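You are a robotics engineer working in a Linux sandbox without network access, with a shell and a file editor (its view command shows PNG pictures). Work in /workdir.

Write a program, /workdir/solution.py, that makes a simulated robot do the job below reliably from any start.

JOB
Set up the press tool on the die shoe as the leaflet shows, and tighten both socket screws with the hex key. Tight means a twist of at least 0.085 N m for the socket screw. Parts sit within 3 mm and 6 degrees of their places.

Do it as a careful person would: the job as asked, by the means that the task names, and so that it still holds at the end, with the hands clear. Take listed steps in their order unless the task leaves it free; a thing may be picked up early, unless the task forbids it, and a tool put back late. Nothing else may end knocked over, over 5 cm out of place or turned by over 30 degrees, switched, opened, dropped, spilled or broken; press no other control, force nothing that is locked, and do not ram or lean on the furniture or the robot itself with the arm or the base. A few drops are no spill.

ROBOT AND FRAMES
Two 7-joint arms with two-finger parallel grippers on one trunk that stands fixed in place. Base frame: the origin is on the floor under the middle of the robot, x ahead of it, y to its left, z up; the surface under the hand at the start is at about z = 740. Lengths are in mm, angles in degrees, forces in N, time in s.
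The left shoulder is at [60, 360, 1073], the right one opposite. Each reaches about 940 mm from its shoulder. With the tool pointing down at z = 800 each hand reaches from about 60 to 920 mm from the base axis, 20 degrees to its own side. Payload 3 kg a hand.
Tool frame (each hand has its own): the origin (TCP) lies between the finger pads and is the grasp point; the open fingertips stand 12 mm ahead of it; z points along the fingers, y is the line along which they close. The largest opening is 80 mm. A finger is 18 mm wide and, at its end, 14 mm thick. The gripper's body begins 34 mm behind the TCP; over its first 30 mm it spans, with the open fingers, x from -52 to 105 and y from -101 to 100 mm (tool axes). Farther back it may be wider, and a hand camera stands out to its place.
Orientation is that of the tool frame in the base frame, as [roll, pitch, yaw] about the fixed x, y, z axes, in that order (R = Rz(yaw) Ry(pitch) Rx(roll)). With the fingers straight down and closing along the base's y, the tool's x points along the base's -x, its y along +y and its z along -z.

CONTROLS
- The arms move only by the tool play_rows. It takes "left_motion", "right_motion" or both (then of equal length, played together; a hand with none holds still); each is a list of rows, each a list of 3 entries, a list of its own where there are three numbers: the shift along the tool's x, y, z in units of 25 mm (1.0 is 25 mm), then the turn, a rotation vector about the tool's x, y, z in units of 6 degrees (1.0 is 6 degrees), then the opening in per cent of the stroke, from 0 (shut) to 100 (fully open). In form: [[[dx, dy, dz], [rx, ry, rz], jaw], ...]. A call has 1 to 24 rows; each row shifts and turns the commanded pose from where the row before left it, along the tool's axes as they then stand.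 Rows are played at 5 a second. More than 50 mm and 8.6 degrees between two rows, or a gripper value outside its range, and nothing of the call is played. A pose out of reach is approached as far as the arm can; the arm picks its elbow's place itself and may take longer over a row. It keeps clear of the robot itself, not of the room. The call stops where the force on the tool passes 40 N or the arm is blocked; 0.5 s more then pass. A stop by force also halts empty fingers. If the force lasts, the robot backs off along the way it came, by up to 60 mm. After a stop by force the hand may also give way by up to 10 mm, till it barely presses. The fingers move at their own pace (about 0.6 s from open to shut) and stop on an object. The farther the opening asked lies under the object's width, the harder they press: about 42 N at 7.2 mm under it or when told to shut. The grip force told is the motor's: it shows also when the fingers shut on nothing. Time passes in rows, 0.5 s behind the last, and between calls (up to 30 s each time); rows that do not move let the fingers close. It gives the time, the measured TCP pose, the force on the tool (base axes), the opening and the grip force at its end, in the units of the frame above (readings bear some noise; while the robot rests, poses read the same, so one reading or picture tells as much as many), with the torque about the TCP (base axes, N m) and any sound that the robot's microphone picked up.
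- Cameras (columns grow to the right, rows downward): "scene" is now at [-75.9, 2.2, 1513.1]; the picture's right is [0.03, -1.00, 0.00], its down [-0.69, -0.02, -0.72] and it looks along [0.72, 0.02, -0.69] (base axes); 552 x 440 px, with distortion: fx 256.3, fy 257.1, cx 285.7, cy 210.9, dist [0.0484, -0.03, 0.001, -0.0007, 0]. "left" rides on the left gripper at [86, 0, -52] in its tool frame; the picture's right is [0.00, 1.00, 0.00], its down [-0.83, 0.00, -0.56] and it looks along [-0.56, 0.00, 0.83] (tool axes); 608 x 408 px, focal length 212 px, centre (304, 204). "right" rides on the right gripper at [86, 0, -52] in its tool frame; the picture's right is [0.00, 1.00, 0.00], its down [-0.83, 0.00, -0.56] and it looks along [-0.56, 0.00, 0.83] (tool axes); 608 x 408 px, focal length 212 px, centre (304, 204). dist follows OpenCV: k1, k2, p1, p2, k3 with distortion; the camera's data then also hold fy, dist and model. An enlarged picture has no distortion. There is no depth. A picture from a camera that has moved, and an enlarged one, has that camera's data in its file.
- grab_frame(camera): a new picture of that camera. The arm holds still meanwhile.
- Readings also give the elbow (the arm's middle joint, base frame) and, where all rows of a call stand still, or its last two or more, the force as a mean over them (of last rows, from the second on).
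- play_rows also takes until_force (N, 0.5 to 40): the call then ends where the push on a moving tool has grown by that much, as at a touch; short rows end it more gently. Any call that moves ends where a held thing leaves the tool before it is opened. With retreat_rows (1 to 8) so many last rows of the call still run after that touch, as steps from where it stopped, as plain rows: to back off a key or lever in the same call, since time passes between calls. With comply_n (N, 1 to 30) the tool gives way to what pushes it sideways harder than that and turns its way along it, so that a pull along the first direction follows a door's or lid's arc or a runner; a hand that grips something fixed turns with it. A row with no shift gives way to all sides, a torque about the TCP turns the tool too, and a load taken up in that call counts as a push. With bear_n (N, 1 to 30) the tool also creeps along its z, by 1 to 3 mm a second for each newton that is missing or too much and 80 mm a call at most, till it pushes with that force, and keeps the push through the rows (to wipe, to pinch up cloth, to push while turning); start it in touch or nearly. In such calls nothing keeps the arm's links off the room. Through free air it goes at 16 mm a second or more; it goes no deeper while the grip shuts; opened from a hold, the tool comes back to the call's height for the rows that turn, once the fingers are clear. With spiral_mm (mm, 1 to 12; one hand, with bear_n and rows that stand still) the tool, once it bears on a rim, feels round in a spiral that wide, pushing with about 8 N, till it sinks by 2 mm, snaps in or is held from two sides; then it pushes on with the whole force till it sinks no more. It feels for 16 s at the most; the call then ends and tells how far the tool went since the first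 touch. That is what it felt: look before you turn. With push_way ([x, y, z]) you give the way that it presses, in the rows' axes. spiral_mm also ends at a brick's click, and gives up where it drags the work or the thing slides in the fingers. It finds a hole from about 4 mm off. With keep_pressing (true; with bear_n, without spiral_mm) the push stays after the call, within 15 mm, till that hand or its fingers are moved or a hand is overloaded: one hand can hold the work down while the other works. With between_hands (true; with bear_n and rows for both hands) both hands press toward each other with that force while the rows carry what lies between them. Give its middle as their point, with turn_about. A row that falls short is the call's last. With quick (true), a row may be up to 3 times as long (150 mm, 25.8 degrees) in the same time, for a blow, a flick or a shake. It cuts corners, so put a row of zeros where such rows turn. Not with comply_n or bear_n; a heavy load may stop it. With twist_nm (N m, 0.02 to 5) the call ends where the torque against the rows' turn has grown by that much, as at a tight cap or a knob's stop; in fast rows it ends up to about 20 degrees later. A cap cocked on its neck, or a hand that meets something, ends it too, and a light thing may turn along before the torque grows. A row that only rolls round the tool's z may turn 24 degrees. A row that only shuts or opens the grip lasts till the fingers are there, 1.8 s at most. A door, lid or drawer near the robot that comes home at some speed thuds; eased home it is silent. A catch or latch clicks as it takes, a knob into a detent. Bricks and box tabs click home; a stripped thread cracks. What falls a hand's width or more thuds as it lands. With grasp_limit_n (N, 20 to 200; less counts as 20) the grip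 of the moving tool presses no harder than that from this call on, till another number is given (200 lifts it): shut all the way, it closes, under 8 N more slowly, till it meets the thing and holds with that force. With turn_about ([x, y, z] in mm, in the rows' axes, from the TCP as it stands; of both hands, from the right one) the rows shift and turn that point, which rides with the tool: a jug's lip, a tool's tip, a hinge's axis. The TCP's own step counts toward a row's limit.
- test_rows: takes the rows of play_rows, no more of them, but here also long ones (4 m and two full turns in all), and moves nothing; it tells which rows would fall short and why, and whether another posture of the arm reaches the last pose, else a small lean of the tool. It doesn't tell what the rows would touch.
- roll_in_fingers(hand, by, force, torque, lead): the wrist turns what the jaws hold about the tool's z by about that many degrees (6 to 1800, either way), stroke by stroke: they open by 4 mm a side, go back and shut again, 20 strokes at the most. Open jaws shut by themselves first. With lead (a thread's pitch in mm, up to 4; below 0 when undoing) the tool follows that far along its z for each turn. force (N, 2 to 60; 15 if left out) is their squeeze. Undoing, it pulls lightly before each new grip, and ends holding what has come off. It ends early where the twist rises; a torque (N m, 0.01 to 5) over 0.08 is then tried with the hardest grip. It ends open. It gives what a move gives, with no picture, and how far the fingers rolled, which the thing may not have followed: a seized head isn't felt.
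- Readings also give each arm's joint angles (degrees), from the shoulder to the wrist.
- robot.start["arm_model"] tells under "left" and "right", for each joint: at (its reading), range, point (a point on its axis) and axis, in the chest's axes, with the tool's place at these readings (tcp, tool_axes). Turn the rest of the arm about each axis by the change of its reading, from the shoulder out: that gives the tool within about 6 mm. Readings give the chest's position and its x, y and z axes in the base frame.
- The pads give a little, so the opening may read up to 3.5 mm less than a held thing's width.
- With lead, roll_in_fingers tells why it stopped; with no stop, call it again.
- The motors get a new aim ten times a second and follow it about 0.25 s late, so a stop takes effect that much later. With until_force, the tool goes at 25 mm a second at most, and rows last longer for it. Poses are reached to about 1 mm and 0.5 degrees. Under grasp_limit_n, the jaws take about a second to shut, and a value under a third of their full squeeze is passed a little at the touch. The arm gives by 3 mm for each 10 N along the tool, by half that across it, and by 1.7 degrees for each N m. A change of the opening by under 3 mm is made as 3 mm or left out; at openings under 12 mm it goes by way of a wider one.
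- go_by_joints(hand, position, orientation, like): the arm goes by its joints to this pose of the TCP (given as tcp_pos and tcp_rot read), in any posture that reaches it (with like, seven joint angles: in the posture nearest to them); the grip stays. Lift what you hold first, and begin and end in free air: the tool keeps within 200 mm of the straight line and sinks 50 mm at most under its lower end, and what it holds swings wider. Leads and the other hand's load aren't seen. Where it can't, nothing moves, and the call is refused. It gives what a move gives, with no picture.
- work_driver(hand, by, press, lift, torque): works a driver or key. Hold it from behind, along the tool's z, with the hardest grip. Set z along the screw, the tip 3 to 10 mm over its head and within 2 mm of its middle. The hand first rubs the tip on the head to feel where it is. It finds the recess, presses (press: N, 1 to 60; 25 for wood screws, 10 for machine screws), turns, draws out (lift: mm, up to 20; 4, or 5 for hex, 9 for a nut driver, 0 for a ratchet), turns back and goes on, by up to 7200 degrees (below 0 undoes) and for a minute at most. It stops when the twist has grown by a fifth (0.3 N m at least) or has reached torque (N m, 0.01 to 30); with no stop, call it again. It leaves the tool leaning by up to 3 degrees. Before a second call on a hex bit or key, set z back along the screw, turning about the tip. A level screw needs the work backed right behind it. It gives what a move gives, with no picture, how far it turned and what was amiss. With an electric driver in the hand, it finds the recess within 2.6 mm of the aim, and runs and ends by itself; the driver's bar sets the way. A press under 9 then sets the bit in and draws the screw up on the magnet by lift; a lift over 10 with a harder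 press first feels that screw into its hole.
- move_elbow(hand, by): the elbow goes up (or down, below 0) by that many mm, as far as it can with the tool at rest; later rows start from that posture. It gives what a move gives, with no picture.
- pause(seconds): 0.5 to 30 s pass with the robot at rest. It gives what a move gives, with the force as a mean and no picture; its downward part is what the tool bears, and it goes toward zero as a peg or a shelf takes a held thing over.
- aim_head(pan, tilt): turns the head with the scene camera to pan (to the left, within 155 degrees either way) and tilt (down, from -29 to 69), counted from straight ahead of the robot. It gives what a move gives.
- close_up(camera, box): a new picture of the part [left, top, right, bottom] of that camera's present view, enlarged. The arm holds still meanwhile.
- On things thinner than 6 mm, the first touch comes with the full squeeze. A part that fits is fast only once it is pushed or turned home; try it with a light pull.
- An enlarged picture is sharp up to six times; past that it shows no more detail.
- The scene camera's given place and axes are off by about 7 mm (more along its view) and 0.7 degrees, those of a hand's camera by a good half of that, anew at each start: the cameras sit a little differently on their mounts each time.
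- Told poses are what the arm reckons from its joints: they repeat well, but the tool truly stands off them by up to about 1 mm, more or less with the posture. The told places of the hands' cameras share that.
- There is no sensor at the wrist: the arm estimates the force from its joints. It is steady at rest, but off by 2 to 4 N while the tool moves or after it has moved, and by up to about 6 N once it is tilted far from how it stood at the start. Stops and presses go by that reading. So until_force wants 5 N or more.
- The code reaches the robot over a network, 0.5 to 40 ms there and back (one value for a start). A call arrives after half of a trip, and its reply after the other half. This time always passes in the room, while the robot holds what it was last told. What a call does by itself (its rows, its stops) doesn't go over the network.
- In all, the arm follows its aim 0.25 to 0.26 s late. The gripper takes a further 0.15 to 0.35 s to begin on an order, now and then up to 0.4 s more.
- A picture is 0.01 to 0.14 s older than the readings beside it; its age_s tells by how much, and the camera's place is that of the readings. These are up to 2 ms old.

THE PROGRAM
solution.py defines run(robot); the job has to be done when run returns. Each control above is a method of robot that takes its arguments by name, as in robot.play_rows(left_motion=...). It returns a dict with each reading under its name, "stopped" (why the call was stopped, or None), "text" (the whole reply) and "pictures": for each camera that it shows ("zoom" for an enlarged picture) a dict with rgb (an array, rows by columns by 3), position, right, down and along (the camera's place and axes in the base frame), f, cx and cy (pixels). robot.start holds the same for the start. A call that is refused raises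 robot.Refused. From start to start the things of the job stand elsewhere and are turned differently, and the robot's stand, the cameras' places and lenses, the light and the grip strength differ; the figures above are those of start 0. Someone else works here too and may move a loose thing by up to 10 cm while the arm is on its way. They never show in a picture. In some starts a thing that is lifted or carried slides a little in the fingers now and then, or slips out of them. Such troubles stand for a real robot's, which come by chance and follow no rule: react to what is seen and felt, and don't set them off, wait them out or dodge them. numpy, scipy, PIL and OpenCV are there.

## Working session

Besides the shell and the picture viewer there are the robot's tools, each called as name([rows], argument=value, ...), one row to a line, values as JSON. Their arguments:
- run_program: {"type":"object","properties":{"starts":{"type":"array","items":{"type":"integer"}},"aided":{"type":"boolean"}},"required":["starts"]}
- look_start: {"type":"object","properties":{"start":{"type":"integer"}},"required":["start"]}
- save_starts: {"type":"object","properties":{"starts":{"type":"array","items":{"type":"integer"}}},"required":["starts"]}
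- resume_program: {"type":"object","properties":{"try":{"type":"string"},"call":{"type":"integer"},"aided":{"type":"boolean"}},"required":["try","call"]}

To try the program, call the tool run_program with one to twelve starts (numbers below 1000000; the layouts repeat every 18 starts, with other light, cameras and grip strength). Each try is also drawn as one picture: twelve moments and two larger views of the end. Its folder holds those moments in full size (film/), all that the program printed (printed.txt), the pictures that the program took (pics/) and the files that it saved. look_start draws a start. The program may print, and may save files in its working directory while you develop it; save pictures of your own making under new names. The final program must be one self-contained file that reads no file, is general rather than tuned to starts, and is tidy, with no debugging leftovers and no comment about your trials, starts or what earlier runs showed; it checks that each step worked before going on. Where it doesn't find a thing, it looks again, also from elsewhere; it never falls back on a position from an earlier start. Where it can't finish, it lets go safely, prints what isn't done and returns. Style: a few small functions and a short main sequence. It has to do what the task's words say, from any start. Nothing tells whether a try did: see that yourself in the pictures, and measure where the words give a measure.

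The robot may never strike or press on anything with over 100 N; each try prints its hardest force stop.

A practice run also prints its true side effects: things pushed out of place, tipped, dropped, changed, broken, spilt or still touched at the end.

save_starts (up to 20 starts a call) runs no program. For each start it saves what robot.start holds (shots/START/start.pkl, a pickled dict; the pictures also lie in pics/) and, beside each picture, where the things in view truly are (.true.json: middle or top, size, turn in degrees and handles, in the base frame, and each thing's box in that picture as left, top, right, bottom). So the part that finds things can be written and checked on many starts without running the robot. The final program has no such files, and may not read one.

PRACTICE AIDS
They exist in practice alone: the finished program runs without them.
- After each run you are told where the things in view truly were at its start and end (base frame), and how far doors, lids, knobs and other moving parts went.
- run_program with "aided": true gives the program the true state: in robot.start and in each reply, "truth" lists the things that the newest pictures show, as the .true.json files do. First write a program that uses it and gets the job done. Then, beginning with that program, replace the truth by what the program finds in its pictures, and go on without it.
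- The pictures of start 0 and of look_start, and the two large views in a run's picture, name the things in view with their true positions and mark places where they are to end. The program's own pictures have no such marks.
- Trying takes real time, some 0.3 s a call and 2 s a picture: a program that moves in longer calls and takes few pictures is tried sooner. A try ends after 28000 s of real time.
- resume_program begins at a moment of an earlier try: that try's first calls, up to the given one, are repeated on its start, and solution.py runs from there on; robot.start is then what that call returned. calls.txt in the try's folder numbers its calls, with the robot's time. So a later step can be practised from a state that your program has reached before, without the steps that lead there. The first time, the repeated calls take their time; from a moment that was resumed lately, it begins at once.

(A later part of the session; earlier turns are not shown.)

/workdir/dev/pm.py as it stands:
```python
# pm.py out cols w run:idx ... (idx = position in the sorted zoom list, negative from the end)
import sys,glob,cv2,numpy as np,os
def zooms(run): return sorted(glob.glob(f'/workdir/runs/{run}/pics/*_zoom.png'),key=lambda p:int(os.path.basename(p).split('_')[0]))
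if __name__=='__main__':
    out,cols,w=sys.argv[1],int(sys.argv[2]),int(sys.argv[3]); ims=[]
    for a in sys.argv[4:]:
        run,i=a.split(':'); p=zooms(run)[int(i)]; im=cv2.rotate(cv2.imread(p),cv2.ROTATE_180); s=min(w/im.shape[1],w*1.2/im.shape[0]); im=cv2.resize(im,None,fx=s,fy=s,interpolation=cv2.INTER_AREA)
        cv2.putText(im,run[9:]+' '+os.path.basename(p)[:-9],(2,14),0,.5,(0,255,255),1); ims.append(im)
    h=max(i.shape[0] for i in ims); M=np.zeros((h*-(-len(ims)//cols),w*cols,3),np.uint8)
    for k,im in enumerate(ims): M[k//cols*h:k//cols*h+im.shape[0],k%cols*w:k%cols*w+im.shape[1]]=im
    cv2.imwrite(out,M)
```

run_program(starts=[712,713,714,715,716,717,718,719,720,721,722,723])

```text
start 712: the program ran to its end; ended at 1449 s after 835 calls; force stops 0; side effects: none; picture: runs/067_start712/film.png
truly, at the start (base frame, mm): large die button middle [524.0, -400.0, 778.0], turned 59.0 degrees; large punch middle [561.0, -358.0, 771.0], turned -90.0 degrees; small die button middle [711.0, -248.0, 778.0], turned -3.0 degrees; small punch middle [561.0, -248.0, 771.0], turned -90.0 degrees; small die button middle [506.0, -319.0, 778.0], turned 137.0 degrees; small punch middle [561.0, -303.0, 771.0], turned -90.0 degrees; guide pillar middle [717.0, -303.0, 800.0], turned -90.0 degrees; gauge pin middle [483.0, -413.0, 764.0], turned -90.0 degrees; die spring middle [519.0, -259.0, 781.0], turned -168.0 degrees; guide pillar middle [717.0, -358.0, 800.0], turned -90.0 degrees; gauge pin middle [561.0, -413.0, 764.0], turned -90.0 degrees; die spring middle [674.0, -287.0, 781.0], turned -80.0 degrees; stripper plate middle [603.0, 160.0, 764.0], turned -90.0 degrees; punch plate middle [518.0, 160.0, 767.0], turned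 -90.0 degrees; shank plate middle [688.0, 160.0, 778.0], turned -90.0 degrees; socket screw middle [639.0, -358.0, 766.0], turned -90.0 degrees
truly, at the end (base frame, mm): large die button middle [638.0, -80.0, 766.0], turned -14.0 degrees; large punch middle [638.0, -80.0, 806.0], turned -94.0 degrees; small die button middle [638.0, -106.0, 766.0], turned 44.0 degrees; small punch middle [637.0, -106.0, 806.0], turned -92.0 degrees; small die button middle [638.0, -54.0, 766.0], turned 133.0 degrees; small punch middle [638.0, -54.0, 806.0], turned -90.0 degrees; guide pillar middle [639.0, -22.0, 800.0], turned -92.0 degrees; die spring middle [637.0, -138.0, 798.0], turned -160.0 degrees; guide pillar middle [637.0, -138.0, 800.0], turned -101.0 degrees; gauge pin middle [678.0, -125.0, 773.0], turned 179.0 degrees; die spring middle [638.0, -21.0, 798.0], turned -81.0 degrees; stripper plate middle [638.0, -80.0, 780.0], turned -91.0 degrees; punch plate middle [638.0, -80.0, 818.0], turned -92.0 degrees; shank plate middle [637.0, -80.0, 848.0], turned -92.0 degrees; socket screw middle [637.0, -121.0, 830.0], turned -117.0 degrees; socket screw middle [639.0, -39.0, 830.0], turned 146.0 degrees
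The press tool is set up and both screws are tight.

start 713: the program ran to its end; ended at 2024 s after 1130 calls; force stops 0; side effects: none; picture: runs/067_start713/film.png
truly, at the start (base frame, mm): large die button middle [605.0, -240.0, 778.0], turned -67.0 degrees; large punch middle [661.0, -258.0, 771.0], turned -90.0 degrees; small die button middle [589.0, -177.0, 778.0], turned -39.0 degrees; small punch middle [661.0, -148.0, 771.0], turned -90.0 degrees; small die button middle [631.0, -151.0, 778.0], turned -91.0 degrees; small punch middle [661.0, -203.0, 771.0], turned -90.0 degrees; guide pillar middle [817.0, -203.0, 800.0], turned -90.0 degrees; gauge pin middle [583.0, -313.0, 764.0], turned -90.0 degrees; die spring middle [716.0, -199.0, 781.0], turned 152.0 degrees; guide pillar middle [817.0, -258.0, 800.0], turned -90.0 degrees; gauge pin middle [661.0, -313.0, 764.0], turned -90.0 degrees; die spring middle [775.0, -174.0, 781.0], turned -14.0 degrees; stripper plate middle [703.0, 260.0, 764.0], turned -90.0 degrees; punch plate middle [618.0, 260.0, 767.0], turned -90.0 degrees; shank plate middle [788.0, 260.0, 778.0], turned -90.0 degrees; socket screw middle [739.0, -258.0, 766.0], turned -90.0 degrees
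truly, at the end (base frame, mm): large die button middle [738.0, 20.0, 766.0], turned -165.0 degrees; large punch middle [739.0, 20.0, 806.0], turned -93.0 degrees; small die button middle [738.0, -6.0, 766.0], turned -42.0 degrees; small punch middle [738.0, -6.0, 806.0], turned -92.0 degrees; small die button middle [738.0, 46.0, 766.0], turned -46.0 degrees; small punch middle [739.0, 46.0, 806.0], turned -93.0 degrees; guide pillar middle [739.0, 78.0, 800.0], turned -79.0 degrees; gauge pin middle [778.0, -25.0, 773.0], turned 180.0 degrees; die spring middle [739.0, 78.0, 798.0], turned 152.0 degrees; guide pillar middle [737.0, -38.0, 800.0], turned -102.0 degrees; gauge pin middle [778.0, 65.0, 773.0], turned -91.0 degrees; die spring middle [737.0, -38.0, 798.0], turned -25.0 degrees; stripper plate middle [738.0, 20.0, 780.0], turned -91.0 degrees; punch plate middle [738.0, 20.0, 818.0], turned -92.0 degrees; shank plate middle [739.0, 20.0, 848.0], turned -92.0 degrees; socket screw middle [737.0, -21.0, 830.0], turned 153.0 degrees
The press tool is set up and both screws are tight.

start 714: the program ran to its end; ended at 1579 s after 898 calls; force stops 0; side effects: none; picture: runs/067_start714/film.png
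truly, at the start (base frame, mm): large die button middle [652.0, -233.0, 778.0], turned 47.0 degrees; large punch middle [611.0, -208.0, 771.0], turned -90.0 degrees; small die button middle [571.0, -110.0, 778.0], turned 145.0 degrees; small punch middle [611.0, -98.0, 771.0], turned -90.0 degrees; small die button middle [651.0, -120.0, 778.0], turned -86.0 degrees; small punch middle [611.0, -153.0, 771.0], turned -90.0 degrees; guide pillar middle [767.0, -153.0, 800.0], turned -90.0 degrees; gauge pin middle [533.0, -263.0, 764.0], turned -90.0 degrees; die spring middle [711.0, -119.0, 781.0], turned -146.0 degrees; guide pillar middle [767.0, -208.0, 800.0], turned -90.0 degrees; gauge pin middle [611.0, -263.0, 764.0], turned -90.0 degrees; die spring middle [650.0, -160.0, 781.0], turned -83.0 degrees; stripper plate middle [653.0, 310.0, 764.0], turned -90.0 degrees; punch plate middle [568.0, 310.0, 767.0], turned -90.0 degrees; shank plate middle [738.0, 310.0, 778.0], turned -90.0 degrees; socket screw middle [689.0, -208.0, 766.0], turned -90.0 degrees
truly, at the end (base frame, mm): large die button middle [688.0, 70.0, 766.0], turned 39.0 degrees; large punch middle [688.0, 71.0, 806.0], turned -92.0 degrees; small die button middle [688.0, 44.0, 766.0], turned 138.0 degrees; small punch middle [688.0, 45.0, 806.0], turned -89.0 degrees; small die button middle [688.0, 96.0, 766.0], turned -86.0 degrees; small punch middle [689.0, 97.0, 806.0], turned -92.0 degrees; guide pillar middle [687.0, 12.0, 800.0], turned -87.0 degrees; die spring middle [687.0, 12.0, 798.0], turned -146.0 degrees; guide pillar middle [689.0, 129.0, 800.0], turned -80.0 degrees; gauge pin middle [728.0, 25.0, 773.0], turned -180.0 degrees; die spring middle [688.0, 128.0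, 798.0], turned -115.0 degrees; stripper plate middle [688.0, 71.0, 781.0], turned -90.0 degrees; punch plate middle [688.0, 71.0, 818.0], turned -91.0 degrees; shank plate middle [687.0, 70.0, 848.0], turned -91.0 degrees; socket screw middle [689.0, 112.0, 830.0], turned 169.0 degrees; socket screw middle [688.0, 30.0, 830.0], turned -120.0 degrees
hex key: it does not go into its holder; trying again
The press tool is set up and both screws are tight.

start 715: the program ran to its end; ended at 1685 s after 919 calls; force stops 0; side effects: none; picture: runs/067_start715/film.png
truly, at the start (base frame, mm): large die button middle [650.0, -184.0, 778.0], turned 171.0 degrees; large punch middle [611.0, -258.0, 771.0], turned -90.0 degrees; small die button middle [532.0, -188.0, 778.0], turned -92.0 degrees; small punch middle [611.0, -148.0, 771.0], turned -90.0 degrees; small die button middle [699.0, -160.0, 778.0], turned -25.0 degrees; small punch middle [611.0, -203.0, 771.0], turned -90.0 degrees; guide pillar middle [767.0, -203.0, 800.0], turned -90.0 degrees; die spring middle [743.0, -154.0, 781.0], turned 96.0 degrees; guide pillar middle [767.0, -258.0, 800.0], turned -90.0 degrees; die spring middle [573.0, -198.0, 781.0], turned -55.0 degrees; stripper plate middle [653.0, 260.0, 764.0], turned -90.0 degrees; punch plate middle [568.0, 260.0, 767.0], turned -90.0 degrees; shank plate middle [738.0, 260.0, 778.0], turned -90.0 degrees; press tool leaflet middle [901.0, 103.0, 873.0], turned -97.0 degrees; pin cap middle [648.0, 452.0, 758.0], turned -90.0 degrees; spindle washer middle [538.0, 460.0, 763.0], turned -90.0 degrees
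truly, at the end (base frame, mm): large punch middle [688.0, 21.0, 806.0], turned -123.0 degrees; small punch middle [687.0, -5.0, 806.0], turned -91.0 degrees; small die button middle [688.0, 46.0, 766.0], turned -23.0 degrees; small punch middle [688.0, 47.0, 806.0], turned -91.0 degrees; guide pillar middle [687.0, -38.0, 800.0], turned -80.0 degrees; die spring middle [687.0, -38.0, 798.0], turned 95.0 degrees; guide pillar middle [689.0, 78.0, 800.0], turned -89.0 degrees; die spring middle [689.0, 79.0, 798.0], turned -91.0 degrees; stripper plate middle [688.0, 20.0, 781.0], turned -91.0 degrees; punch plate middle [688.0, 21.0, 818.0], turned -91.0 degrees; shank plate middle [687.0, 20.0, 848.0], turned -92.0 degrees; socket screw middle [687.0, -20.0, 830.0], turned -100.0 degrees; socket screw middle [689.0, 62.0, 830.0], turned 10.0 degrees; spindle washer middle [538.0, 460.0, 763.0], turned -90.0 degrees; wing nut middle [593.0, 495.0, 762.0], turned -90.0 degrees; spindle bush middle [538.0, 530.0, 756.0], turned -90.0 degrees
gauge pin: it slipped out of the fingers; looking again
stripper plate: it slipped out of the fingers; looking again
large punch: it slipped out of the fingers; looking again
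socket screw: it slipped out of the fingers; looking again
The press tool is set up and both screws are tight.

start 716: the program ran to its end; ended at 2023 s after 1074 calls; force stops 1, the hardest at 40 N; side effects: none; picture: runs/067_start716/film.png
truly, at the start (base frame, mm): large die button middle [698.0, -184.0, 778.0], turned -83.0 degrees; large punch middle [611.0, -258.0, 771.0], turned -90.0 degrees; small die button middle [578.0, -181.0, 778.0], turned 58.0 degrees; small punch middle [611.0, -148.0, 771.0], turned -90.0 degrees; small die button middle [642.0, -315.0, 778.0], turned -161.0 degrees; small punch middle [611.0, -203.0, 771.0], turned -90.0 degrees; guide pillar middle [767.0, -203.0, 800.0], turned -90.0 degrees; gauge pin middle [533.0, -313.0, 764.0], turned -90.0 degrees; die spring middle [731.0, -273.0, 781.0], turned -105.0 degrees; guide pillar middle [767.0, -258.0, 800.0], turned -90.0 degrees; gauge pin middle [611.0, -313.0, 764.0], turned -90.0 degrees; die spring middle [576.0, -307.0, 781.0], turned -51.0 degrees; stripper plate middle [653.0, 260.0, 764.0], turned -90.0 degrees; punch plate middle [568.0, 260.0, 767.0], turned -90.0 degrees; shank plate middle [738.0, 260.0, 778.0], turned -90.0 degrees; socket screw middle [689.0, -258.0, 766.0], turned -90.0 degrees
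truly, at the end (base frame, mm): large die button middle [688.0, 20.0, 766.0], turned -103.0 degrees; large punch middle [688.0, 21.0, 806.0], turned -91.0 degrees; small die button middle [688.0, -6.0, 766.0], turned 51.0 degrees; small punch middle [688.0, -5.0, 806.0], turned -91.0 degrees; small punch middle [689.0, 47.0, 806.0], turned -91.0 degrees; guide pillar middle [687.0, -38.0, 800.0], turned -84.0 degrees; die spring middle [688.0, -38.0, 798.0], turned -101.0 degrees; guide pillar middle [689.0, 78.0, 800.0], turned 2.0 degrees; die spring middle [689.0, 78.0, 798.0], turned -52.0 degrees; stripper plate middle [688.0, 20.0, 780.0], turned -90.0 degrees; punch plate middle [688.0, 21.0, 818.0], turned -91.0 degrees; shank plate middle [688.0, 20.0, 848.0], turned -92.0 degrees; socket screw middle [687.0, -20.0, 830.0], turned -160.0 degrees; socket screw middle [689.0, 62.0, 830.0], turned 137.0 degrees; spindle washer middle [538.0, 460.0, 763.0], turned -90.0 degrees; wing nut middle [593.0, 495.0, 762.0], turned -90.0 degrees
stripper plate: it slipped out of the fingers; looking again
stripper plate: the fingers meet something beside the stripper plate; looking again
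stripper plate: the fingers meet something beside the stripper plate; looking again
stripper plate: it slipped out of the fingers; looking again
socket screw: it slipped out of the fingers; looking again
socket screw: it slipped out of the fingers; looking again
The press tool is set up and both screws are tight.

start 717: the program ran to its end; ended at 1443 s after 827 calls; force stops 0; side effects: none; picture: runs/067_start717/film.png
truly, at the start (base frame, mm): large die button middle [649.0, -261.0, 778.0], turned -114.0 degrees; large punch middle [561.0, -358.0, 771.0], turned -90.0 degrees; small die button middle [706.0, -255.0, 778.0], turned -177.0 degrees; small punch middle [561.0, -248.0, 771.0], turned -90.0 degrees; small die button middle [518.0, -295.0, 778.0], turned -148.0 degrees; small punch middle [561.0, -303.0, 771.0], turned -90.0 degrees; guide pillar middle [717.0, -303.0, 800.0], turned -90.0 degrees; gauge pin middle [483.0, -413.0, 764.0], turned -90.0 degrees; die spring middle [505.0, -250.0, 781.0], turned 14.0 degrees; guide pillar middle [717.0, -358.0, 800.0], turned -90.0 degrees; gauge pin middle [561.0, -413.0, 764.0], turned -90.0 degrees; die spring middle [510.0, -374.0, 781.0], turned 137.0 degrees; stripper plate middle [603.0, 160.0, 764.0], turned -90.0 degrees; punch plate middle [518.0, 160.0, 767.0], turned -90.0 degrees; shank plate middle [688.0, 160.0, 778.0], turned -90.0 degrees; socket screw middle [639.0, -358.0, 766.0], turned -90.0 degrees
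truly, at the end (base frame, mm): large die button middle [638.0, -80.0, 766.0], turned -114.0 degrees; large punch middle [638.0, -80.0, 806.0], turned -91.0 degrees; small die button middle [638.0, -106.0, 766.0], turned -152.0 degrees; small punch middle [637.0, -106.0, 806.0], turned -91.0 degrees; small die button middle [638.0, -54.0, 766.0], turned -147.0 degrees; small punch middle [638.0, -54.0, 806.0], turned -91.0 degrees; guide pillar middle [637.0, -138.0, 800.0], turned -88.0 degrees; die spring middle [637.0, -138.0, 798.0], turned 13.0 degrees; guide pillar middle [639.0, -22.0, 800.0], turned -95.0 degrees; gauge pin middle [678.0, -125.0, 773.0], turned -180.0 degrees; die spring middle [639.0, -22.0, 798.0], turned 136.0 degrees; stripper plate middle [638.0, -80.0, 780.0], turned -91.0 degrees; punch plate middle [638.0, -80.0, 818.0], turned -91.0 degrees; shank plate middle [638.0, -80.0, 848.0], turned -91.0 degrees; socket screw middle [637.0, -121.0, 830.0], turned -142.0 degrees; socket screw middle [638.0, -39.0, 830.0], turned -17.0 degrees
The press tool is set up and both screws are tight.

start 718: the program ran to its end; ended at 2221 s after 1094 calls; force stops 1, the hardest at 40 N; side effects: none; picture: runs/067_start718/film.png
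truly, at the start (base frame, mm): large die button middle [575.0, -180.0, 778.0], turned -83.0 degrees; large punch middle [611.0, -258.0, 771.0], turned -90.0 degrees; small die button middle [576.0, -298.0, 778.0], turned 109.0 degrees; small punch middle [611.0, -148.0, 771.0], turned -90.0 degrees; small die button middle [649.0, -213.0, 778.0], turned -66.0 degrees; small punch middle [611.0, -203.0, 771.0], turned -90.0 degrees; guide pillar middle [767.0, -203.0, 800.0], turned -90.0 degrees; gauge pin middle [533.0, -313.0, 764.0], turned -90.0 degrees; die spring middle [551.0, -250.0, 781.0], turned -153.0 degrees; guide pillar middle [767.0, -258.0, 800.0], turned -90.0 degrees; gauge pin middle [611.0, -313.0, 764.0], turned -90.0 degrees; die spring middle [700.0, -193.0, 781.0], turned 120.0 degrees; stripper plate middle [653.0, 260.0, 764.0], turned -90.0 degrees; punch plate middle [570.0, 260.0, 767.0], turned -89.0 degrees; shank plate middle [738.0, 260.0, 778.0], turned -90.0 degrees; socket screw middle [689.0, -258.0, 766.0], turned -90.0 degrees
truly, at the end (base frame, mm): large die button middle [688.0, 20.0, 766.0], turned -80.0 degrees; large punch middle [688.0, 21.0, 806.0], turned -91.0 degrees; small punch middle [688.0, -5.0, 806.0], turned -91.0 degrees; small die button middle [688.0, -6.0, 766.0], turned 171.0 degrees; small punch middle [688.0, 47.0, 806.0], turned -101.0 degrees; guide pillar middle [688.0, -37.0, 800.0], turned -91.0 degrees; die spring middle [687.0, -38.0, 798.0], turned -158.0 degrees; guide pillar middle [689.0, 79.0, 800.0], turned -83.0 degrees; gauge pin middle [728.0, -25.0, 773.0], turned -180.0 degrees; die spring middle [688.0, 79.0, 798.0], turned 113.0 degrees; stripper plate middle [688.0, 20.0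, 780.0], turned -90.0 degrees; punch plate middle [688.0, 21.0, 818.0], turned -91.0 degrees; shank plate middle [689.0, 21.0, 848.0], turned -91.0 degrees; socket screw middle [688.0, 62.0, 830.0], turned -137.0 degrees; socket screw middle [687.0, -20.0, 830.0], turned 147.0 degrees; spindle washer middle [538.0, 460.0, 763.0], turned -90.0 degrees
small die button: it slipped out of the fingers; looking again
small die button: the fingers did not get the small die button; looking again
small die button: the fingers did not get the small die button; looking again
die spring: it slipped out of the fingers; looking again
die spring: it slipped out of the fingers; looking again
small punch: it slipped out of the fingers; looking again
hex key: it does not go into its holder; trying again
The press tool is set up and both screws are tight.

start 719: the program ran to its end; ended at 1561 s after 912 calls; force stops 0; side effects: none; picture: runs/067_start719/film.png
truly, at the start (base frame, mm): large die button middle [605.0, -158.0, 778.0], turned -90.0 degrees; large punch middle [661.0, -208.0, 771.0], turned -90.0 degrees; small die button middle [699.0, -193.0, 778.0], turned 134.0 degrees; small punch middle [661.0, -98.0, 771.0], turned -90.0 degrees; small die button middle [763.0, -179.0, 778.0], turned -3.0 degrees; small punch middle [661.0, -153.0, 771.0], turned -90.0 degrees; guide pillar middle [817.0, -153.0, 800.0], turned -90.0 degrees; gauge pin middle [583.0, -263.0, 764.0], turned -90.0 degrees; die spring middle [792.0, -93.0, 781.0], turned 9.0 degrees; guide pillar middle [817.0, -208.0, 800.0], turned -90.0 degrees; gauge pin middle [661.0, -263.0, 764.0], turned -90.0 degrees; die spring middle [616.0, -111.0, 781.0], turned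 -175.0 degrees; stripper plate middle [703.0, 310.0, 764.0], turned -90.0 degrees; punch plate middle [618.0, 310.0, 767.0], turned -90.0 degrees; shank plate middle [788.0, 310.0, 778.0], turned -90.0 degrees; socket screw middle [739.0, -208.0, 766.0], turned -90.0 degrees
truly, at the end (base frame, mm): large die button middle [738.0, 70.0, 766.0], turned -90.0 degrees; large punch middle [738.0, 71.0, 806.0], turned -91.0 degrees; small die button middle [738.0, 96.0, 766.0], turned -165.0 degrees; small punch middle [738.0, 45.0, 806.0], turned -92.0 degrees; small die button middle [738.0, 44.0, 766.0], turned -77.0 degrees; small punch middle [738.0, 97.0, 806.0], turned -91.0 degrees; guide pillar middle [737.0, 12.0, 800.0], turned -91.0 degrees; die spring middle [738.0, 12.0, 798.0], turned 24.0 degrees; guide pillar middle [739.0, 128.0, 800.0], turned -89.0 degrees; gauge pin middle [778.0, 115.0, 773.0], turned -90.0 degrees; die spring middle [738.0, 129.0, 798.0], turned -174.0 degrees; stripper plate middle [738.0, 71.0, 780.0], turned -90.0 degrees; punch plate middle [738.0, 71.0, 818.0], turned -91.0 degrees; shank plate middle [738.0, 70.0, 848.0], turned -92.0 degrees; socket screw middle [737.0, 30.0, 830.0], turned -147.0 degrees; socket screw middle [739.0, 112.0, 830.0], turned 151.0 degrees
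hex key: it does not go into its holder; trying again
The press tool is set up and both screws are tight.

start 720: the program ran to its end; ended at 1535 s after 871 calls; force stops 1, the hardest at 40 N; side effects: none; picture: runs/067_start720/film.png
truly, at the start (base frame, mm): large die button middle [724.0, -150.0, 778.0], turned 85.0 degrees; large punch middle [611.0, -208.0, 771.0], turned -90.0 degrees; small die button middle [526.0, -164.0, 778.0], turned -114.0 degrees; small punch middle [611.0, -98.0, 771.0], turned -90.0 degrees; small die button middle [565.0, -189.0, 778.0], turned -142.0 degrees; small punch middle [611.0, -153.0, 771.0], turned -90.0 degrees; guide pillar middle [767.0, -153.0, 800.0], turned -90.0 degrees; gauge pin middle [533.0, -263.0, 764.0], turned -90.0 degrees; die spring middle [722.0, -85.0, 781.0], turned -91.0 degrees; guide pillar middle [767.0, -208.0, 800.0], turned -90.0 degrees; gauge pin middle [611.0, -263.0, 764.0], turned -90.0 degrees; die spring middle [659.0, -125.0, 781.0], turned -60.0 degrees; stripper plate middle [653.0, 310.0, 764.0], turned -90.0 degrees; punch plate middle [568.0, 310.0, 767.0], turned -90.0 degrees; shank plate middle [738.0, 310.0, 778.0], turned -90.0 degrees; socket screw middle [689.0, -208.0, 766.0], turned -90.0 degrees
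truly, at the end (base frame, mm): large die button middle [688.0, 70.0, 766.0], turned 19.0 degrees; large punch middle [688.0, 70.0, 806.0], turned -92.0 degrees; small die button middle [688.0, 96.0, 766.0], turned -110.0 degrees; small punch middle [688.0, 44.0, 806.0], turned -81.0 degrees; small die button middle [688.0, 44.0, 766.0], turned -140.0 degrees; small punch middle [689.0, 96.0, 806.0], turned 96.0 degrees; guide pillar middle [687.0, 12.0, 800.0], turned -84.0 degrees; die spring middle [689.0, 128.0, 798.0], turned -83.0 degrees; guide pillar middle [689.0, 128.0, 800.0], turned -83.0 degrees; gauge pin middle [728.0, 25.0, 773.0], turned -179.0 degrees; die spring middle [687.0, 12.0, 798.0], turned -69.0 degrees; stripper plate middle [688.0, 70.0, 781.0], turned -91.0 degrees; punch plate middle [688.0, 70.0, 818.0], turned -91.0 degrees; shank plate middle [687.0, 71.0, 848.0], turned -92.0 degrees; socket screw middle [687.0, 29.0, 830.0], turned -151.0 degrees; socket screw middle [689.0, 111.0, 830.0], turned 167.0 degrees
small punch: the small punch does not slide down; looking again
Not finished: the shank plate no longer shows at its place. Steps left: none.

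start 721: the program ran to its end; ended at 1437 s after 824 calls; force stops 0; side effects: none; picture: runs/067_start721/film.png
truly, at the start (base frame, mm): large die button middle [703.0, -201.0, 778.0], turned -107.0 degrees; large punch middle [611.0, -258.0, 771.0], turned -90.0 degrees; small die button middle [659.0, -207.0, 778.0], turned 1.0 degrees; small punch middle [611.0, -148.0, 771.0], turned -90.0 degrees; small die button middle [520.0, -241.0, 778.0], turned -94.0 degrees; small punch middle [611.0, -203.0, 771.0], turned -90.0 degrees; guide pillar middle [767.0, -203.0, 800.0], turned -90.0 degrees; gauge pin middle [533.0, -313.0, 764.0], turned -90.0 degrees; die spring middle [543.0, -190.0, 781.0], turned -88.0 degrees; guide pillar middle [767.0, -258.0, 800.0], turned -90.0 degrees; gauge pin middle [611.0, -313.0, 764.0], turned -90.0 degrees; die spring middle [651.0, -282.0, 781.0], turned 3.0 degrees; stripper plate middle [653.0, 260.0, 764.0], turned -90.0 degrees; punch plate middle [568.0, 260.0, 767.0], turned -90.0 degrees; shank plate middle [738.0, 260.0, 778.0], turned -90.0 degrees; socket screw middle [689.0, -258.0, 766.0], turned -90.0 degrees
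truly, at the end (base frame, mm): large die button middle [688.0, 20.0, 766.0], turned 17.0 degrees; large punch middle [688.0, 20.0, 806.0], turned -91.0 degrees; small die button middle [688.0, 46.0, 766.0], turned 38.0 degrees; small punch middle [688.0, -6.0, 806.0], turned -91.0 degrees; small die button middle [688.0, -6.0, 766.0], turned -96.0 degrees; small punch middle [689.0, 46.0, 806.0], turned -91.0 degrees; guide pillar middle [687.0, -38.0, 800.0], turned -89.0 degrees; die spring middle [688.0, -37.0, 798.0], turned -90.0 degrees; guide pillar middle [689.0, 78.0, 800.0], turned -84.0 degrees; gauge pin middle [728.0, -25.0, 773.0], turned 180.0 degrees; die spring middle [689.0, 78.0, 798.0], turned -2.0 degrees; stripper plate middle [688.0, 20.0, 781.0], turned -91.0 degrees; punch plate middle [688.0, 21.0, 818.0], turned -91.0 degrees; shank plate middle [688.0, 20.0, 848.0], turned -92.0 degrees; socket screw middle [688.0, -20.0, 830.0], turned -105.0 degrees; socket screw middle [689.0, 62.0, 830.0], turned 160.0 degrees
The press tool is set up and both screws are tight.

start 722: the program ran to its end; ended at 1800 s after 989 calls; force stops 0; side effects: none; picture: runs/067_start722/film.png
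truly, at the start (base frame, mm): large die button middle [597.0, -157.0, 778.0], turned -66.0 degrees; large punch middle [661.0, -258.0, 771.0], turned -90.0 degrees; small die button middle [702.0, -276.0, 778.0], turned -172.0 degrees; small punch middle [661.0, -148.0, 771.0], turned -90.0 degrees; small die button middle [589.0, -236.0, 778.0], turned 174.0 degrees; small punch middle [661.0, -203.0, 771.0], turned -90.0 degrees; guide pillar middle [817.0, -203.0, 800.0], turned -90.0 degrees; gauge pin middle [583.0, -313.0, 764.0], turned -90.0 degrees; die spring middle [697.0, -157.0, 781.0], turned -97.0 degrees; guide pillar middle [817.0, -258.0, 800.0], turned -90.0 degrees; gauge pin middle [661.0, -313.0, 764.0], turned -90.0 degrees; die spring middle [702.0, -229.0, 781.0], turned 21.0 degrees; stripper plate middle [703.0, 260.0, 764.0], turned -90.0 degrees; punch plate middle [618.0, 260.0, 767.0], turned -90.0 degrees; shank plate middle [788.0, 260.0, 778.0], turned -90.0 degrees; socket screw middle [739.0, -258.0, 766.0], turned -90.0 degrees
truly, at the end (base frame, mm): large die button middle [738.0, 20.0, 766.0], turned -69.0 degrees; large punch middle [738.0, 21.0, 806.0], turned -93.0 degrees; small die button middle [738.0, 46.0, 766.0], turned 177.0 degrees; small punch middle [737.0, -6.0, 806.0], turned -93.0 degrees; small die button middle [738.0, -6.0, 766.0], turned 167.0 degrees; small punch middle [739.0, 46.0, 806.0], turned -92.0 degrees; guide pillar middle [739.0, 78.0, 800.0], turned -79.0 degrees; gauge pin middle [778.0, -25.0, 773.0], turned 180.0 degrees; die spring middle [737.0, -37.0, 798.0], turned -115.0 degrees; guide pillar middle [737.0, -37.0, 800.0], turned -79.0 degrees; gauge pin middle [778.0, 65.0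, 773.0], turned -90.0 degrees; die spring middle [739.0, 78.0, 798.0], turned 22.0 degrees; stripper plate middle [738.0, 20.0, 780.0], turned -91.0 degrees; punch plate middle [738.0, 20.0, 818.0], turned -92.0 degrees; shank plate middle [737.0, 21.0, 848.0], turned -92.0 degrees; socket screw middle [739.0, 61.0, 830.0], turned -176.0 degrees
small die button: it slipped out of the fingers; looking again
small die button: the fingers did not get the small die button; looking again
hex key: it slipped out of the fingers; trying again
The press tool is set up and both screws are tight.

start 723: the program ran to its end; ended at 1562 s after 871 calls; force stops 0; side effects: none; picture: runs/067_start723/film.png
truly, at the start (base frame, mm): large die button middle [622.0, -315.0, 778.0], turned -25.0 degrees; large punch middle [661.0, -308.0, 771.0], turned -90.0 degrees; small die button middle [728.0, -195.0, 778.0], turned -3.0 degrees; small punch middle [661.0, -198.0, 771.0], turned -90.0 degrees; small die button middle [767.0, -230.0, 778.0], turned -115.0 degrees; small punch middle [661.0, -253.0, 771.0], turned -90.0 degrees; guide pillar middle [817.0, -253.0, 800.0], turned -90.0 degrees; gauge pin middle [583.0, -363.0, 764.0], turned -90.0 degrees; die spring middle [706.0, -268.0, 781.0], turned 18.0 degrees; guide pillar middle [817.0, -308.0, 800.0], turned -90.0 degrees; gauge pin middle [661.0, -363.0, 764.0], turned -90.0 degrees; die spring middle [778.0, -290.0, 781.0], turned -177.0 degrees; stripper plate middle [703.0, 210.0, 764.0], turned -90.0 degrees; punch plate middle [618.0, 210.0, 767.0], turned -90.0 degrees; shank plate middle [788.0, 210.0, 778.0], turned -90.0 degrees; socket screw middle [739.0, -308.0, 766.0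], turned -90.0 degrees
truly, at the end (base frame, mm): large punch middle [738.0, -29.0, 806.0], turned -92.0 degrees; small die button middle [738.0, -4.0, 766.0], turned -4.0 degrees; small punch middle [738.0, -56.0, 806.0], turned -89.0 degrees; small die button middle [738.0, -56.0, 766.0], turned 155.0 degrees; small punch middle [739.0, -4.0, 806.0], turned -82.0 degrees; guide pillar middle [739.0, 28.0, 800.0], turned -88.0 degrees; gauge pin middle [778.0, -75.0, 773.0], turned 179.0 degrees; die spring middle [739.0, 29.0, 798.0], turned 25.0 degrees; guide pillar middle [737.0, -88.0, 800.0], turned -89.0 degrees; die spring middle [738.0, -87.0, 798.0], turned -158.0 degrees; stripper plate middle [738.0, -30.0, 780.0], turned -90.0 degrees; punch plate middle [738.0, -30.0, 818.0], turned -91.0 degrees; shank plate middle [738.0, -30.0, 848.0], turned -91.0 degrees; socket screw middle [737.0, -71.0, 830.0], turned -137.0 degrees; socket screw middle [739.0, 11.0, 830.0], turned 131.0 degrees; spindle bush middle [588.0, 480.0, 756.0], turned -90.0 degrees
large die button: it slipped out of the fingers; looking again
The press tool is set up and both screws are tight.
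```

```bash
cd /workdir; python3 dev/pm.py /tmp/m.png 4 400 $(for s in $(seq 712 723); do echo 067_start$s:-1; done); python3 - <<'E'
import cv2,numpy as np
ims=[]
for s in range(712,724):
    im=cv2.imread(f'runs/067_start{s}/film.png')[730:950,830:1180].copy(); cv2.putText(im,str(s),(2,14),0,.5,(0,255,255),1); ims.append(im)
cv2.imwrite('/tmp/m2.png',np.vstack([np.hstack(ims[i:i+4]) for i in (0,4,8)]))
E
grep -n "def placed" -A22 dev/p3_job.py; grep -n "def inspect" -A26 dev/p3_job.py; grep -n "def feel" -A22 dev/p3_job.py; grep -n "^SURE\|^TAPS\|LIKELY" dev/p1_eye.py
```

```text
462:    def placed(self, arm, part, x, y):
463-        """The part as it is seen in its guide, or None."""
464-        shape, views, way = part.shape, [], part.mouth - part.foot
465-        guess = np.r_[arm.site(x, y, part.foot + shape.height / 2 + way / 2), arm.shoe[3], 90 * shape.round]
466-        top, hidden = Thing(part, guess, 0).top, way if part.hole else 0
467-        shown = shape.height - hidden
468-        arm.jaw = 60.
469-        for aside in -35, 35:
470-            arm.travel(np.r_[top[:2] + [-50, aside], max(CLEAR, top[2] + 60)], 0)
471-            views.append(arm.look(top - UP * shown / 2, np.r_[(16, 16) if shape.round else (30, 78), (shown + way) / 2 + 6]))
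472-        spans = [6, 6, way / 2 + 10, 0, 0] if part is SCREW else [2, 2, way / 2 + 3] + ([0, 0] if shape.round else [1, 6])
473-        thing = Thing(part, *fit(views, above(shape, hidden) if shape.round else shape, guess, spans))
474-        note('placed', thing.pose - guess + [0, 0, way / 2, 0, 0], '%.2f' % thing.score)
475-        near = np.linalg.norm(thing.pose[:2] - guess[:2]) < 1.5 * spans[0] and thing.pose[2] > guess[2] - spans[2]
476-        return thing._replace(score=1.) if near and thing.score > (LIKELY if part is SCREW else SURE) else None
477-
478-    def press(self, arm, thing):
479-        """Pushes the part home with the shut fingertips."""
480-        arm.jaw = 0.
481-        arm.travel(np.r_[thing.top[:2], max(CLEAR, thing.top[2] + 45)], headings(arm, thing.part)[-1])
482-        arm.lower(thing.top + 6 * UP, step=4)
483-        for force in (12, 22, 30) if thing.part in BUTTONS else (10,):
484-            arm.stay(7, bear_n=force, comply_n=2)
198:    def inspect(self, arm, thing, yaw, height):
199-        """Looks at the thing from two places, steeply if it lies, and returns it as it is seen now."""
200-        shape, views = thing.part.shape, []
201-        half = abs(axis_of(thing.pose)) * shape.length / 2 + shape.width / 2 + 9
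202-        beside = -55 * np.sign(down(yaw)[0, 1] + .01)
203-        for offset in ((-40, 45, 0), (-40, -45, 0)) if thing.lying else ((0, beside, 0), (0, 0, 0)):
204-            spot = thing.pose[:3] + down(yaw) @ offset
205-            arm.travel(np.r_[spot[:2], max(arm.clear(spot), height)], yaw)
206-            if not any(offset) and height < arm.pos[2] - 3:
207-                arm.lower(np.r_[spot[:2], height], 8)
208-            views.append(arm.look(thing.pose[:3], half))
209-        if not thing.upright:
210-            seen = [Thing(thing.part, *fit_lying(views, shape, thing.pose, [4, 4, 4, 35 if thing.part is HANDLE else 6, 7]))]
211-            if thing.lying:
212-                level = self.ground().at(thing.pose) + shape.width / 2 - shape.slope / 5
213-                rest = np.r_[thing.pose[:2], level, seen[0].pose[3], shape.slope]
214-                flat = Thing(thing.part, *fit_lying(views, shape, rest, [7, 7, 0, 90 if shape.length < 31 else 6, 0]))
215-                seen = [flat] if flat.score > seen[0].score - .08 else seen
216-        else:
217-            seen = [Thing(part, *fit(views, above(part.shape, part.sunk), standing(part, thing.top), [5, 5, 4, 0, 0]))
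218-                    for part in ([PIN, SCREW] if thing.part in (PIN, SCREW) and thing.top[2] < CLEAR else [thing.part])]
219-        note('inspect', thing.pose, [(t.part.name, t.pose.round(1).tolist(), round(float(t.score), 2)) for t in seen])
220-        best = max(seen, key=lambda thing: thing.score)
221-        still_there = score(views[1:], above(best.part.shape, best.part.sunk * best.upright), best.pose[None], .3)[0] > .1
222-        return best._replace(score=best.score * (still_there and not self.buried(best)))
223-
224-    def way_out(self, arm, thing, ground, points):
409:    def feel(self, arm, part, aim, taps):
410-        """Taps round the aim, and tells whether the foot of the held part has sunk into its guide."""
411-        level = aim[2]
412-        for tap in taps * (1 if part.hole else 2):
413-            for height, force in (9, 10), (3, 8), (-9, 5):
414-                arm.lower(aim + arm.rot @ [*tap, 0] + height * UP, force, 3)
415-            if part in BUTTONS:
416-                arm.stay(6, bear_n=13, comply_n=2)
417-            note('tap', tap, arm.point - aim)
418-            if arm.point[2] < level - (3 if part in BUTTONS else 5):
419-                return True
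420-            level = np.clip(arm.point[2], level, aim[2] + 2)
421-        return False
422-
423-    def find_thread(self, arm, aim):
424-        """Touches the shank plate for its height, puts the screw through it, and tells whether it has sunk into the thread."""
425-        arm.lower(aim + [-7, 0, 3], 8, 3)
426-        arm.stay(6, bear_n=4)
427-        note('ref', arm.point - aim)
428-        arm.tip = arm.tip + UP * (arm.point[2] - aim[2])
429-        arm.rise(aim[2] + 9, 5)
430-        if not self.feel(arm, SCREW, aim, TAPS):
431-            return False
20:SURE, LIKELY = .28, .2                      # the least score of a thing that is really there, and of one worth a try
323:TAPS = np.array([(0, 0), (1, 0), (-1, 0), (0, .8), (0, -.8), (2, 0), (-2, 0), (1.2, .9), (-1.2, -.9), (1.2, -.9), (-1.2, .9)])
```

View /tmp/m.png

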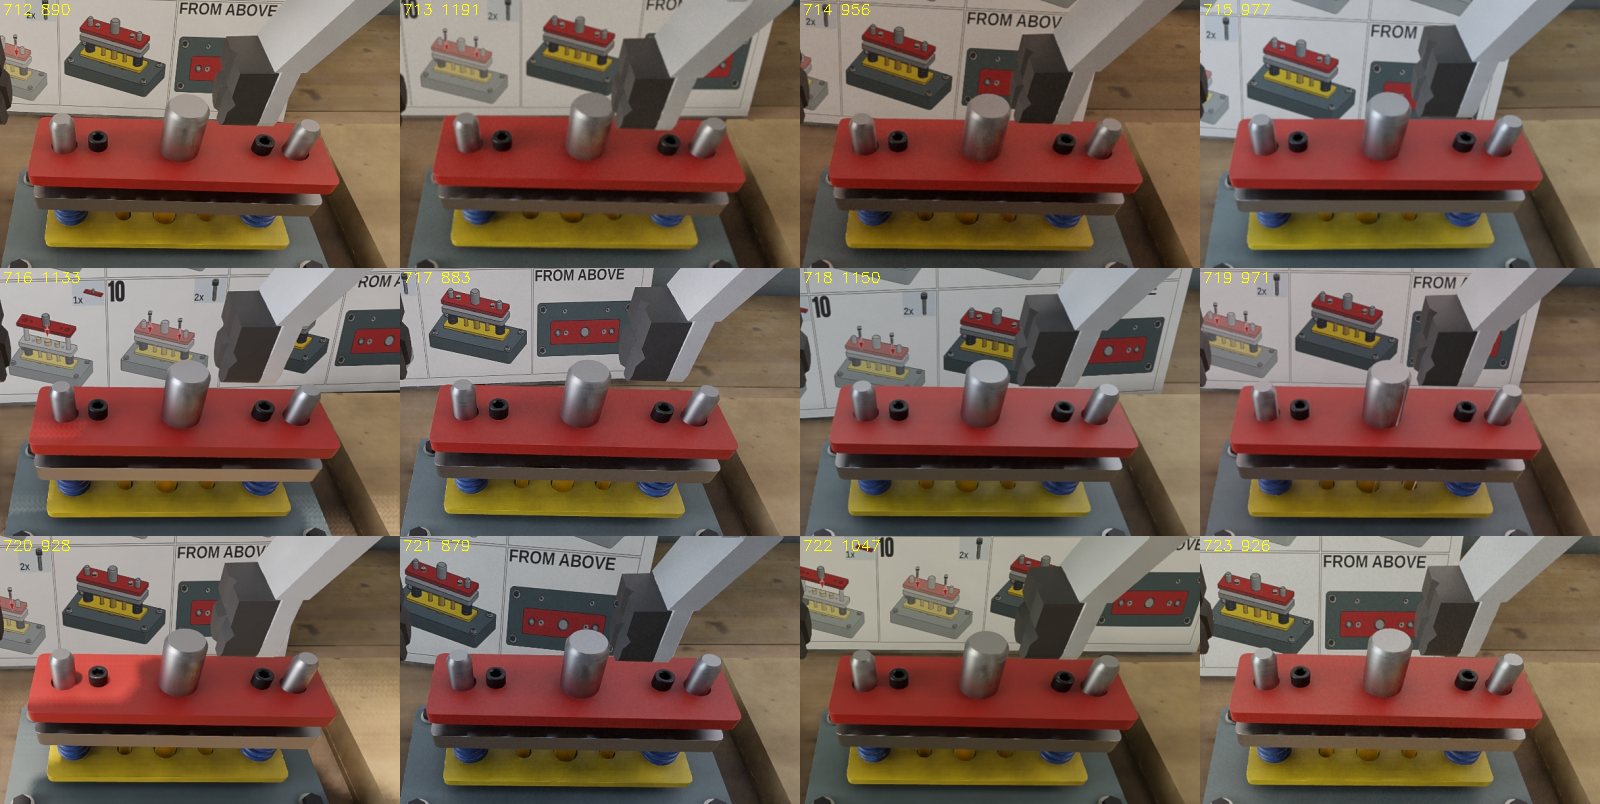

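View /tmp/m2.png

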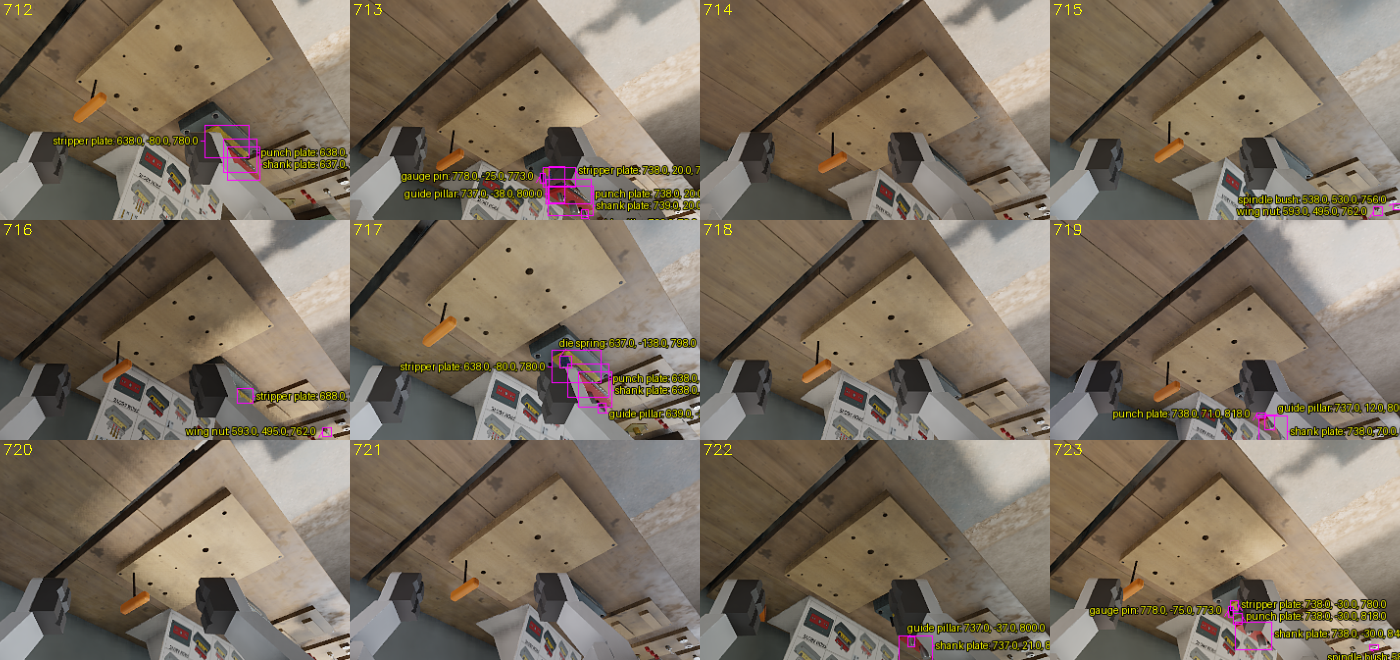

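```bash
cd /workdir; python3 dev/pm.py /tmp/m.png 4 400 $(for i in 14 13 12 11 10 9 8 7 6 5 4 3; do echo 067_start722:-$i; done); python3 - <<'E'
import cv2,numpy as np
f=cv2.imread('runs/067_start722/film.png')
a=cv2.resize(f[720:850,300:500],None,fx=4,fy=4,interpolation=cv2.INTER_CUBIC); b=cv2.resize(f[810:940,830:1030],None,fx=4,fy=4,interpolation=cv2.INTER_CUBIC)
cv2.imwrite('/tmp/m2.png',np.hstack([a,b]))
for run,n0 in (('067_start722',900),('067_start713',640)):
    L=[l.split() for l in open(f'runs/{run}/calls.txt')]
    L=[(int(l[0]),float(l[1]),l[3]) for l in L if l[0].isdigit()]
    row=[]; print(run)
    for i,(n,t,c) in enumerate(L):
        if n<n0: continue
        if c=='close_up': print(' '.join(row)); row=[str(n)+':']
        else: row.append('%.1f'%(t-L[i-1][1]))
    print(' '.join(row))
E
```

```text
067_start722
1.1 1.8 3.8 1.0 1.0 1.1 1.7 1.0 2.9 0.9
910: 1.1 1.7 1.2 1.0 1.0 1.1 1.5 1.4
919: 1.2 1.5 1.2 1.1 1.7 1.0 1.3 0.9 0.9
929: 1.0 1.6 6.1 1.2 1.7 5.3 3.6
937: 1.0 1.8 1.1 1.1 1.7 0.9 1.4 0.9
946: 1.1 1.6 1.2 1.1 1.9 1.0 1.3 0.9
955: 1.0 1.7 1.7 0.9 1.0 1.1 1.8 0.9 1.7 0.9
966: 1.0 1.5 1.3 1.5 1.8 1.1 5.3 1.8 0.9
976: 1.5 1.1 1.7 1.1 1.3 1.3 2.9
984: 1.1
986: 1.1 3.9 0.9
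067_start713
1.2 1.9
642: 1.0 2.5 1.4 1.7 5.4 0.9
649: 3.5
651: 1.3 1.2 1.0 1.3 3.6
657: 3.5
659: 1.3 1.1 1.4 2.3 1.1 1.1 3.5
667: 1.2
669: 3.6 3.8 1.3 0.9 2.3 3.8 0.9
677: 3.5
679: 1.3 0.9 1.2 1.4 3.5
685: 3.5
687: 1.3 1.2 1.3 2.3 1.3 1.1 3.6
695: 1.3
697: 3.7
699: 1.1 1.9
702: 1.1 2.5 1.3 1.8 3.7 0.9
709: 3.5
711: 1.3 1.1 1.1 1.4 3.5
717: 3.5
719: 1.4 0.9 1.3 2.3 1.3 1.2 3.5
727: 1.1
729: 3.7
731: 1.1 1.9
734: 1.1 2.5 1.3 1.8 5.4 1.0
741: 3.5
743: 1.7 1.2 1.5 2.7 1.3 1.2 3.5
751: 1.1
753: 1.1 4.1 0.9 3.1
758: 1.1 3.2
761: 1.0 1.8 1.5 1.1 5.4 0.9 0.9
769: 1.2 1.1 1.3 1.3 1.4 1.1 1.1
777: 1.1
779: 1.1 3.4 1.0 3.9
784: 1.1 2.8
787: 1.0 2.3 1.3 2.0 5.3 2.3 0.9
795: 3.5
797: 1.6 1.7 1.2 1.1 0.9 1.5 1.3 1.2 1.1 1.1 3.5
809: 1.2
811: 3.7
813: 1.1 2.7
816: 1.1 2.5 1.3 1.6 5.1 0.9
823: 3.5
825: 1.9 1.7 1.1 1.1 1.1 1.6 1.6 1.1 1.3 1.1 3.5
837: 1.3
839: 3.4
841: 1.1 0.9
844: 1.5 2.9 1.3 1.8 5.3 2.4 0.9 1.0
853: 1.0 1.6 2.8 0.9 3.5 1.1 2.0 5.3 3.5 0.9
864: 1.1 1.6 2.7 1.0 4.7 1.1 1.8 5.3 3.6
874: 1.0 1.8 2.7 0.9 4.1 1.1 1.9 5.3 3.5
884: 1.1 1.7 3.3 0.9 3.6 1.1 1.7 5.4 3.3
894: 1.0 1.7 3.3 0.9 4.7 1.2 1.9 1.0 5.3 3.3 0.9
906: 1.1 1.7 2.7 0.9 5.2 1.1 1.9 5.3 3.5
916: 1.0 1.8 2.7 1.0 3.5 1.1 1.9 5.4 3.3
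926: 1.0 1.7 3.1 1.0 3.5 1.1 1.9 5.4 3.5
936: 1.0 1.7 2.7 0.9 3.9 1.2 1.9 5.3 3.5
946: 1.1 1.6 3.2 0.9 4.0 1.1 2.0 0.9 0.9 5.3 3.5 1.0
959: 1.0 1.5 6.5 1.1 1.7 5.5 3.5
967: 1.1 1.9 4.5 1.1 1.9 5.4 3.5
975: 1.0 1.4 4.6 1.1 1.9 5.3 3.5
983: 1.0 1.9 3.1 0.9 5.1 1.1 2.0 5.3 3.5
993: 1.0 1.8 3.7 0.9 3.5 1.1 1.7 5.4 3.5
1003: 1.0 1.9 3.5 0.9 3.6 1.1 2.0 0.9 5.3 3.3 0.9
1015: 1.1 1.5 2.7 0.9 3.5 1.2 1.9 5.3 3.5
1025: 1.1 1.7 2.7 0.9 4.0 1.1 1.9 5.4 3.5
1035: 1.1 1.7 4.5 1.1 1.9 5.4 3.5
1043: 1.1 1.5 5.3 1.1 1.7 5.4 3.5
1051: 1.0 1.8 1.1 1.1 1.4 1.3 1.1 1.8 0.9 1.3 1.0
1063: 1.0 1.5 4.9 1.1 1.5 5.4 3.6
1071: 1.0 1.8 2.4 1.1 1.7 1.0 2.3 0.9
1080: 1.0 1.6 1.4 1.1 1.7 0.9 2.0 1.1
1089: 1.0 1.8 1.0 1.1 1.3 1.1 1.2 1.7 0.9 1.3 0.9
1101: 1.0 1.7 1.5 1.1 1.7 5.5 1.1 0.9
1110: 1.4 0.9 1.6 1.5 0.9 1.5 1.5 0.9 1.5 1.3 1.4 1.3 2.7 0.9 0.9
1126: 1.4
1128: 1.1 3.9
```

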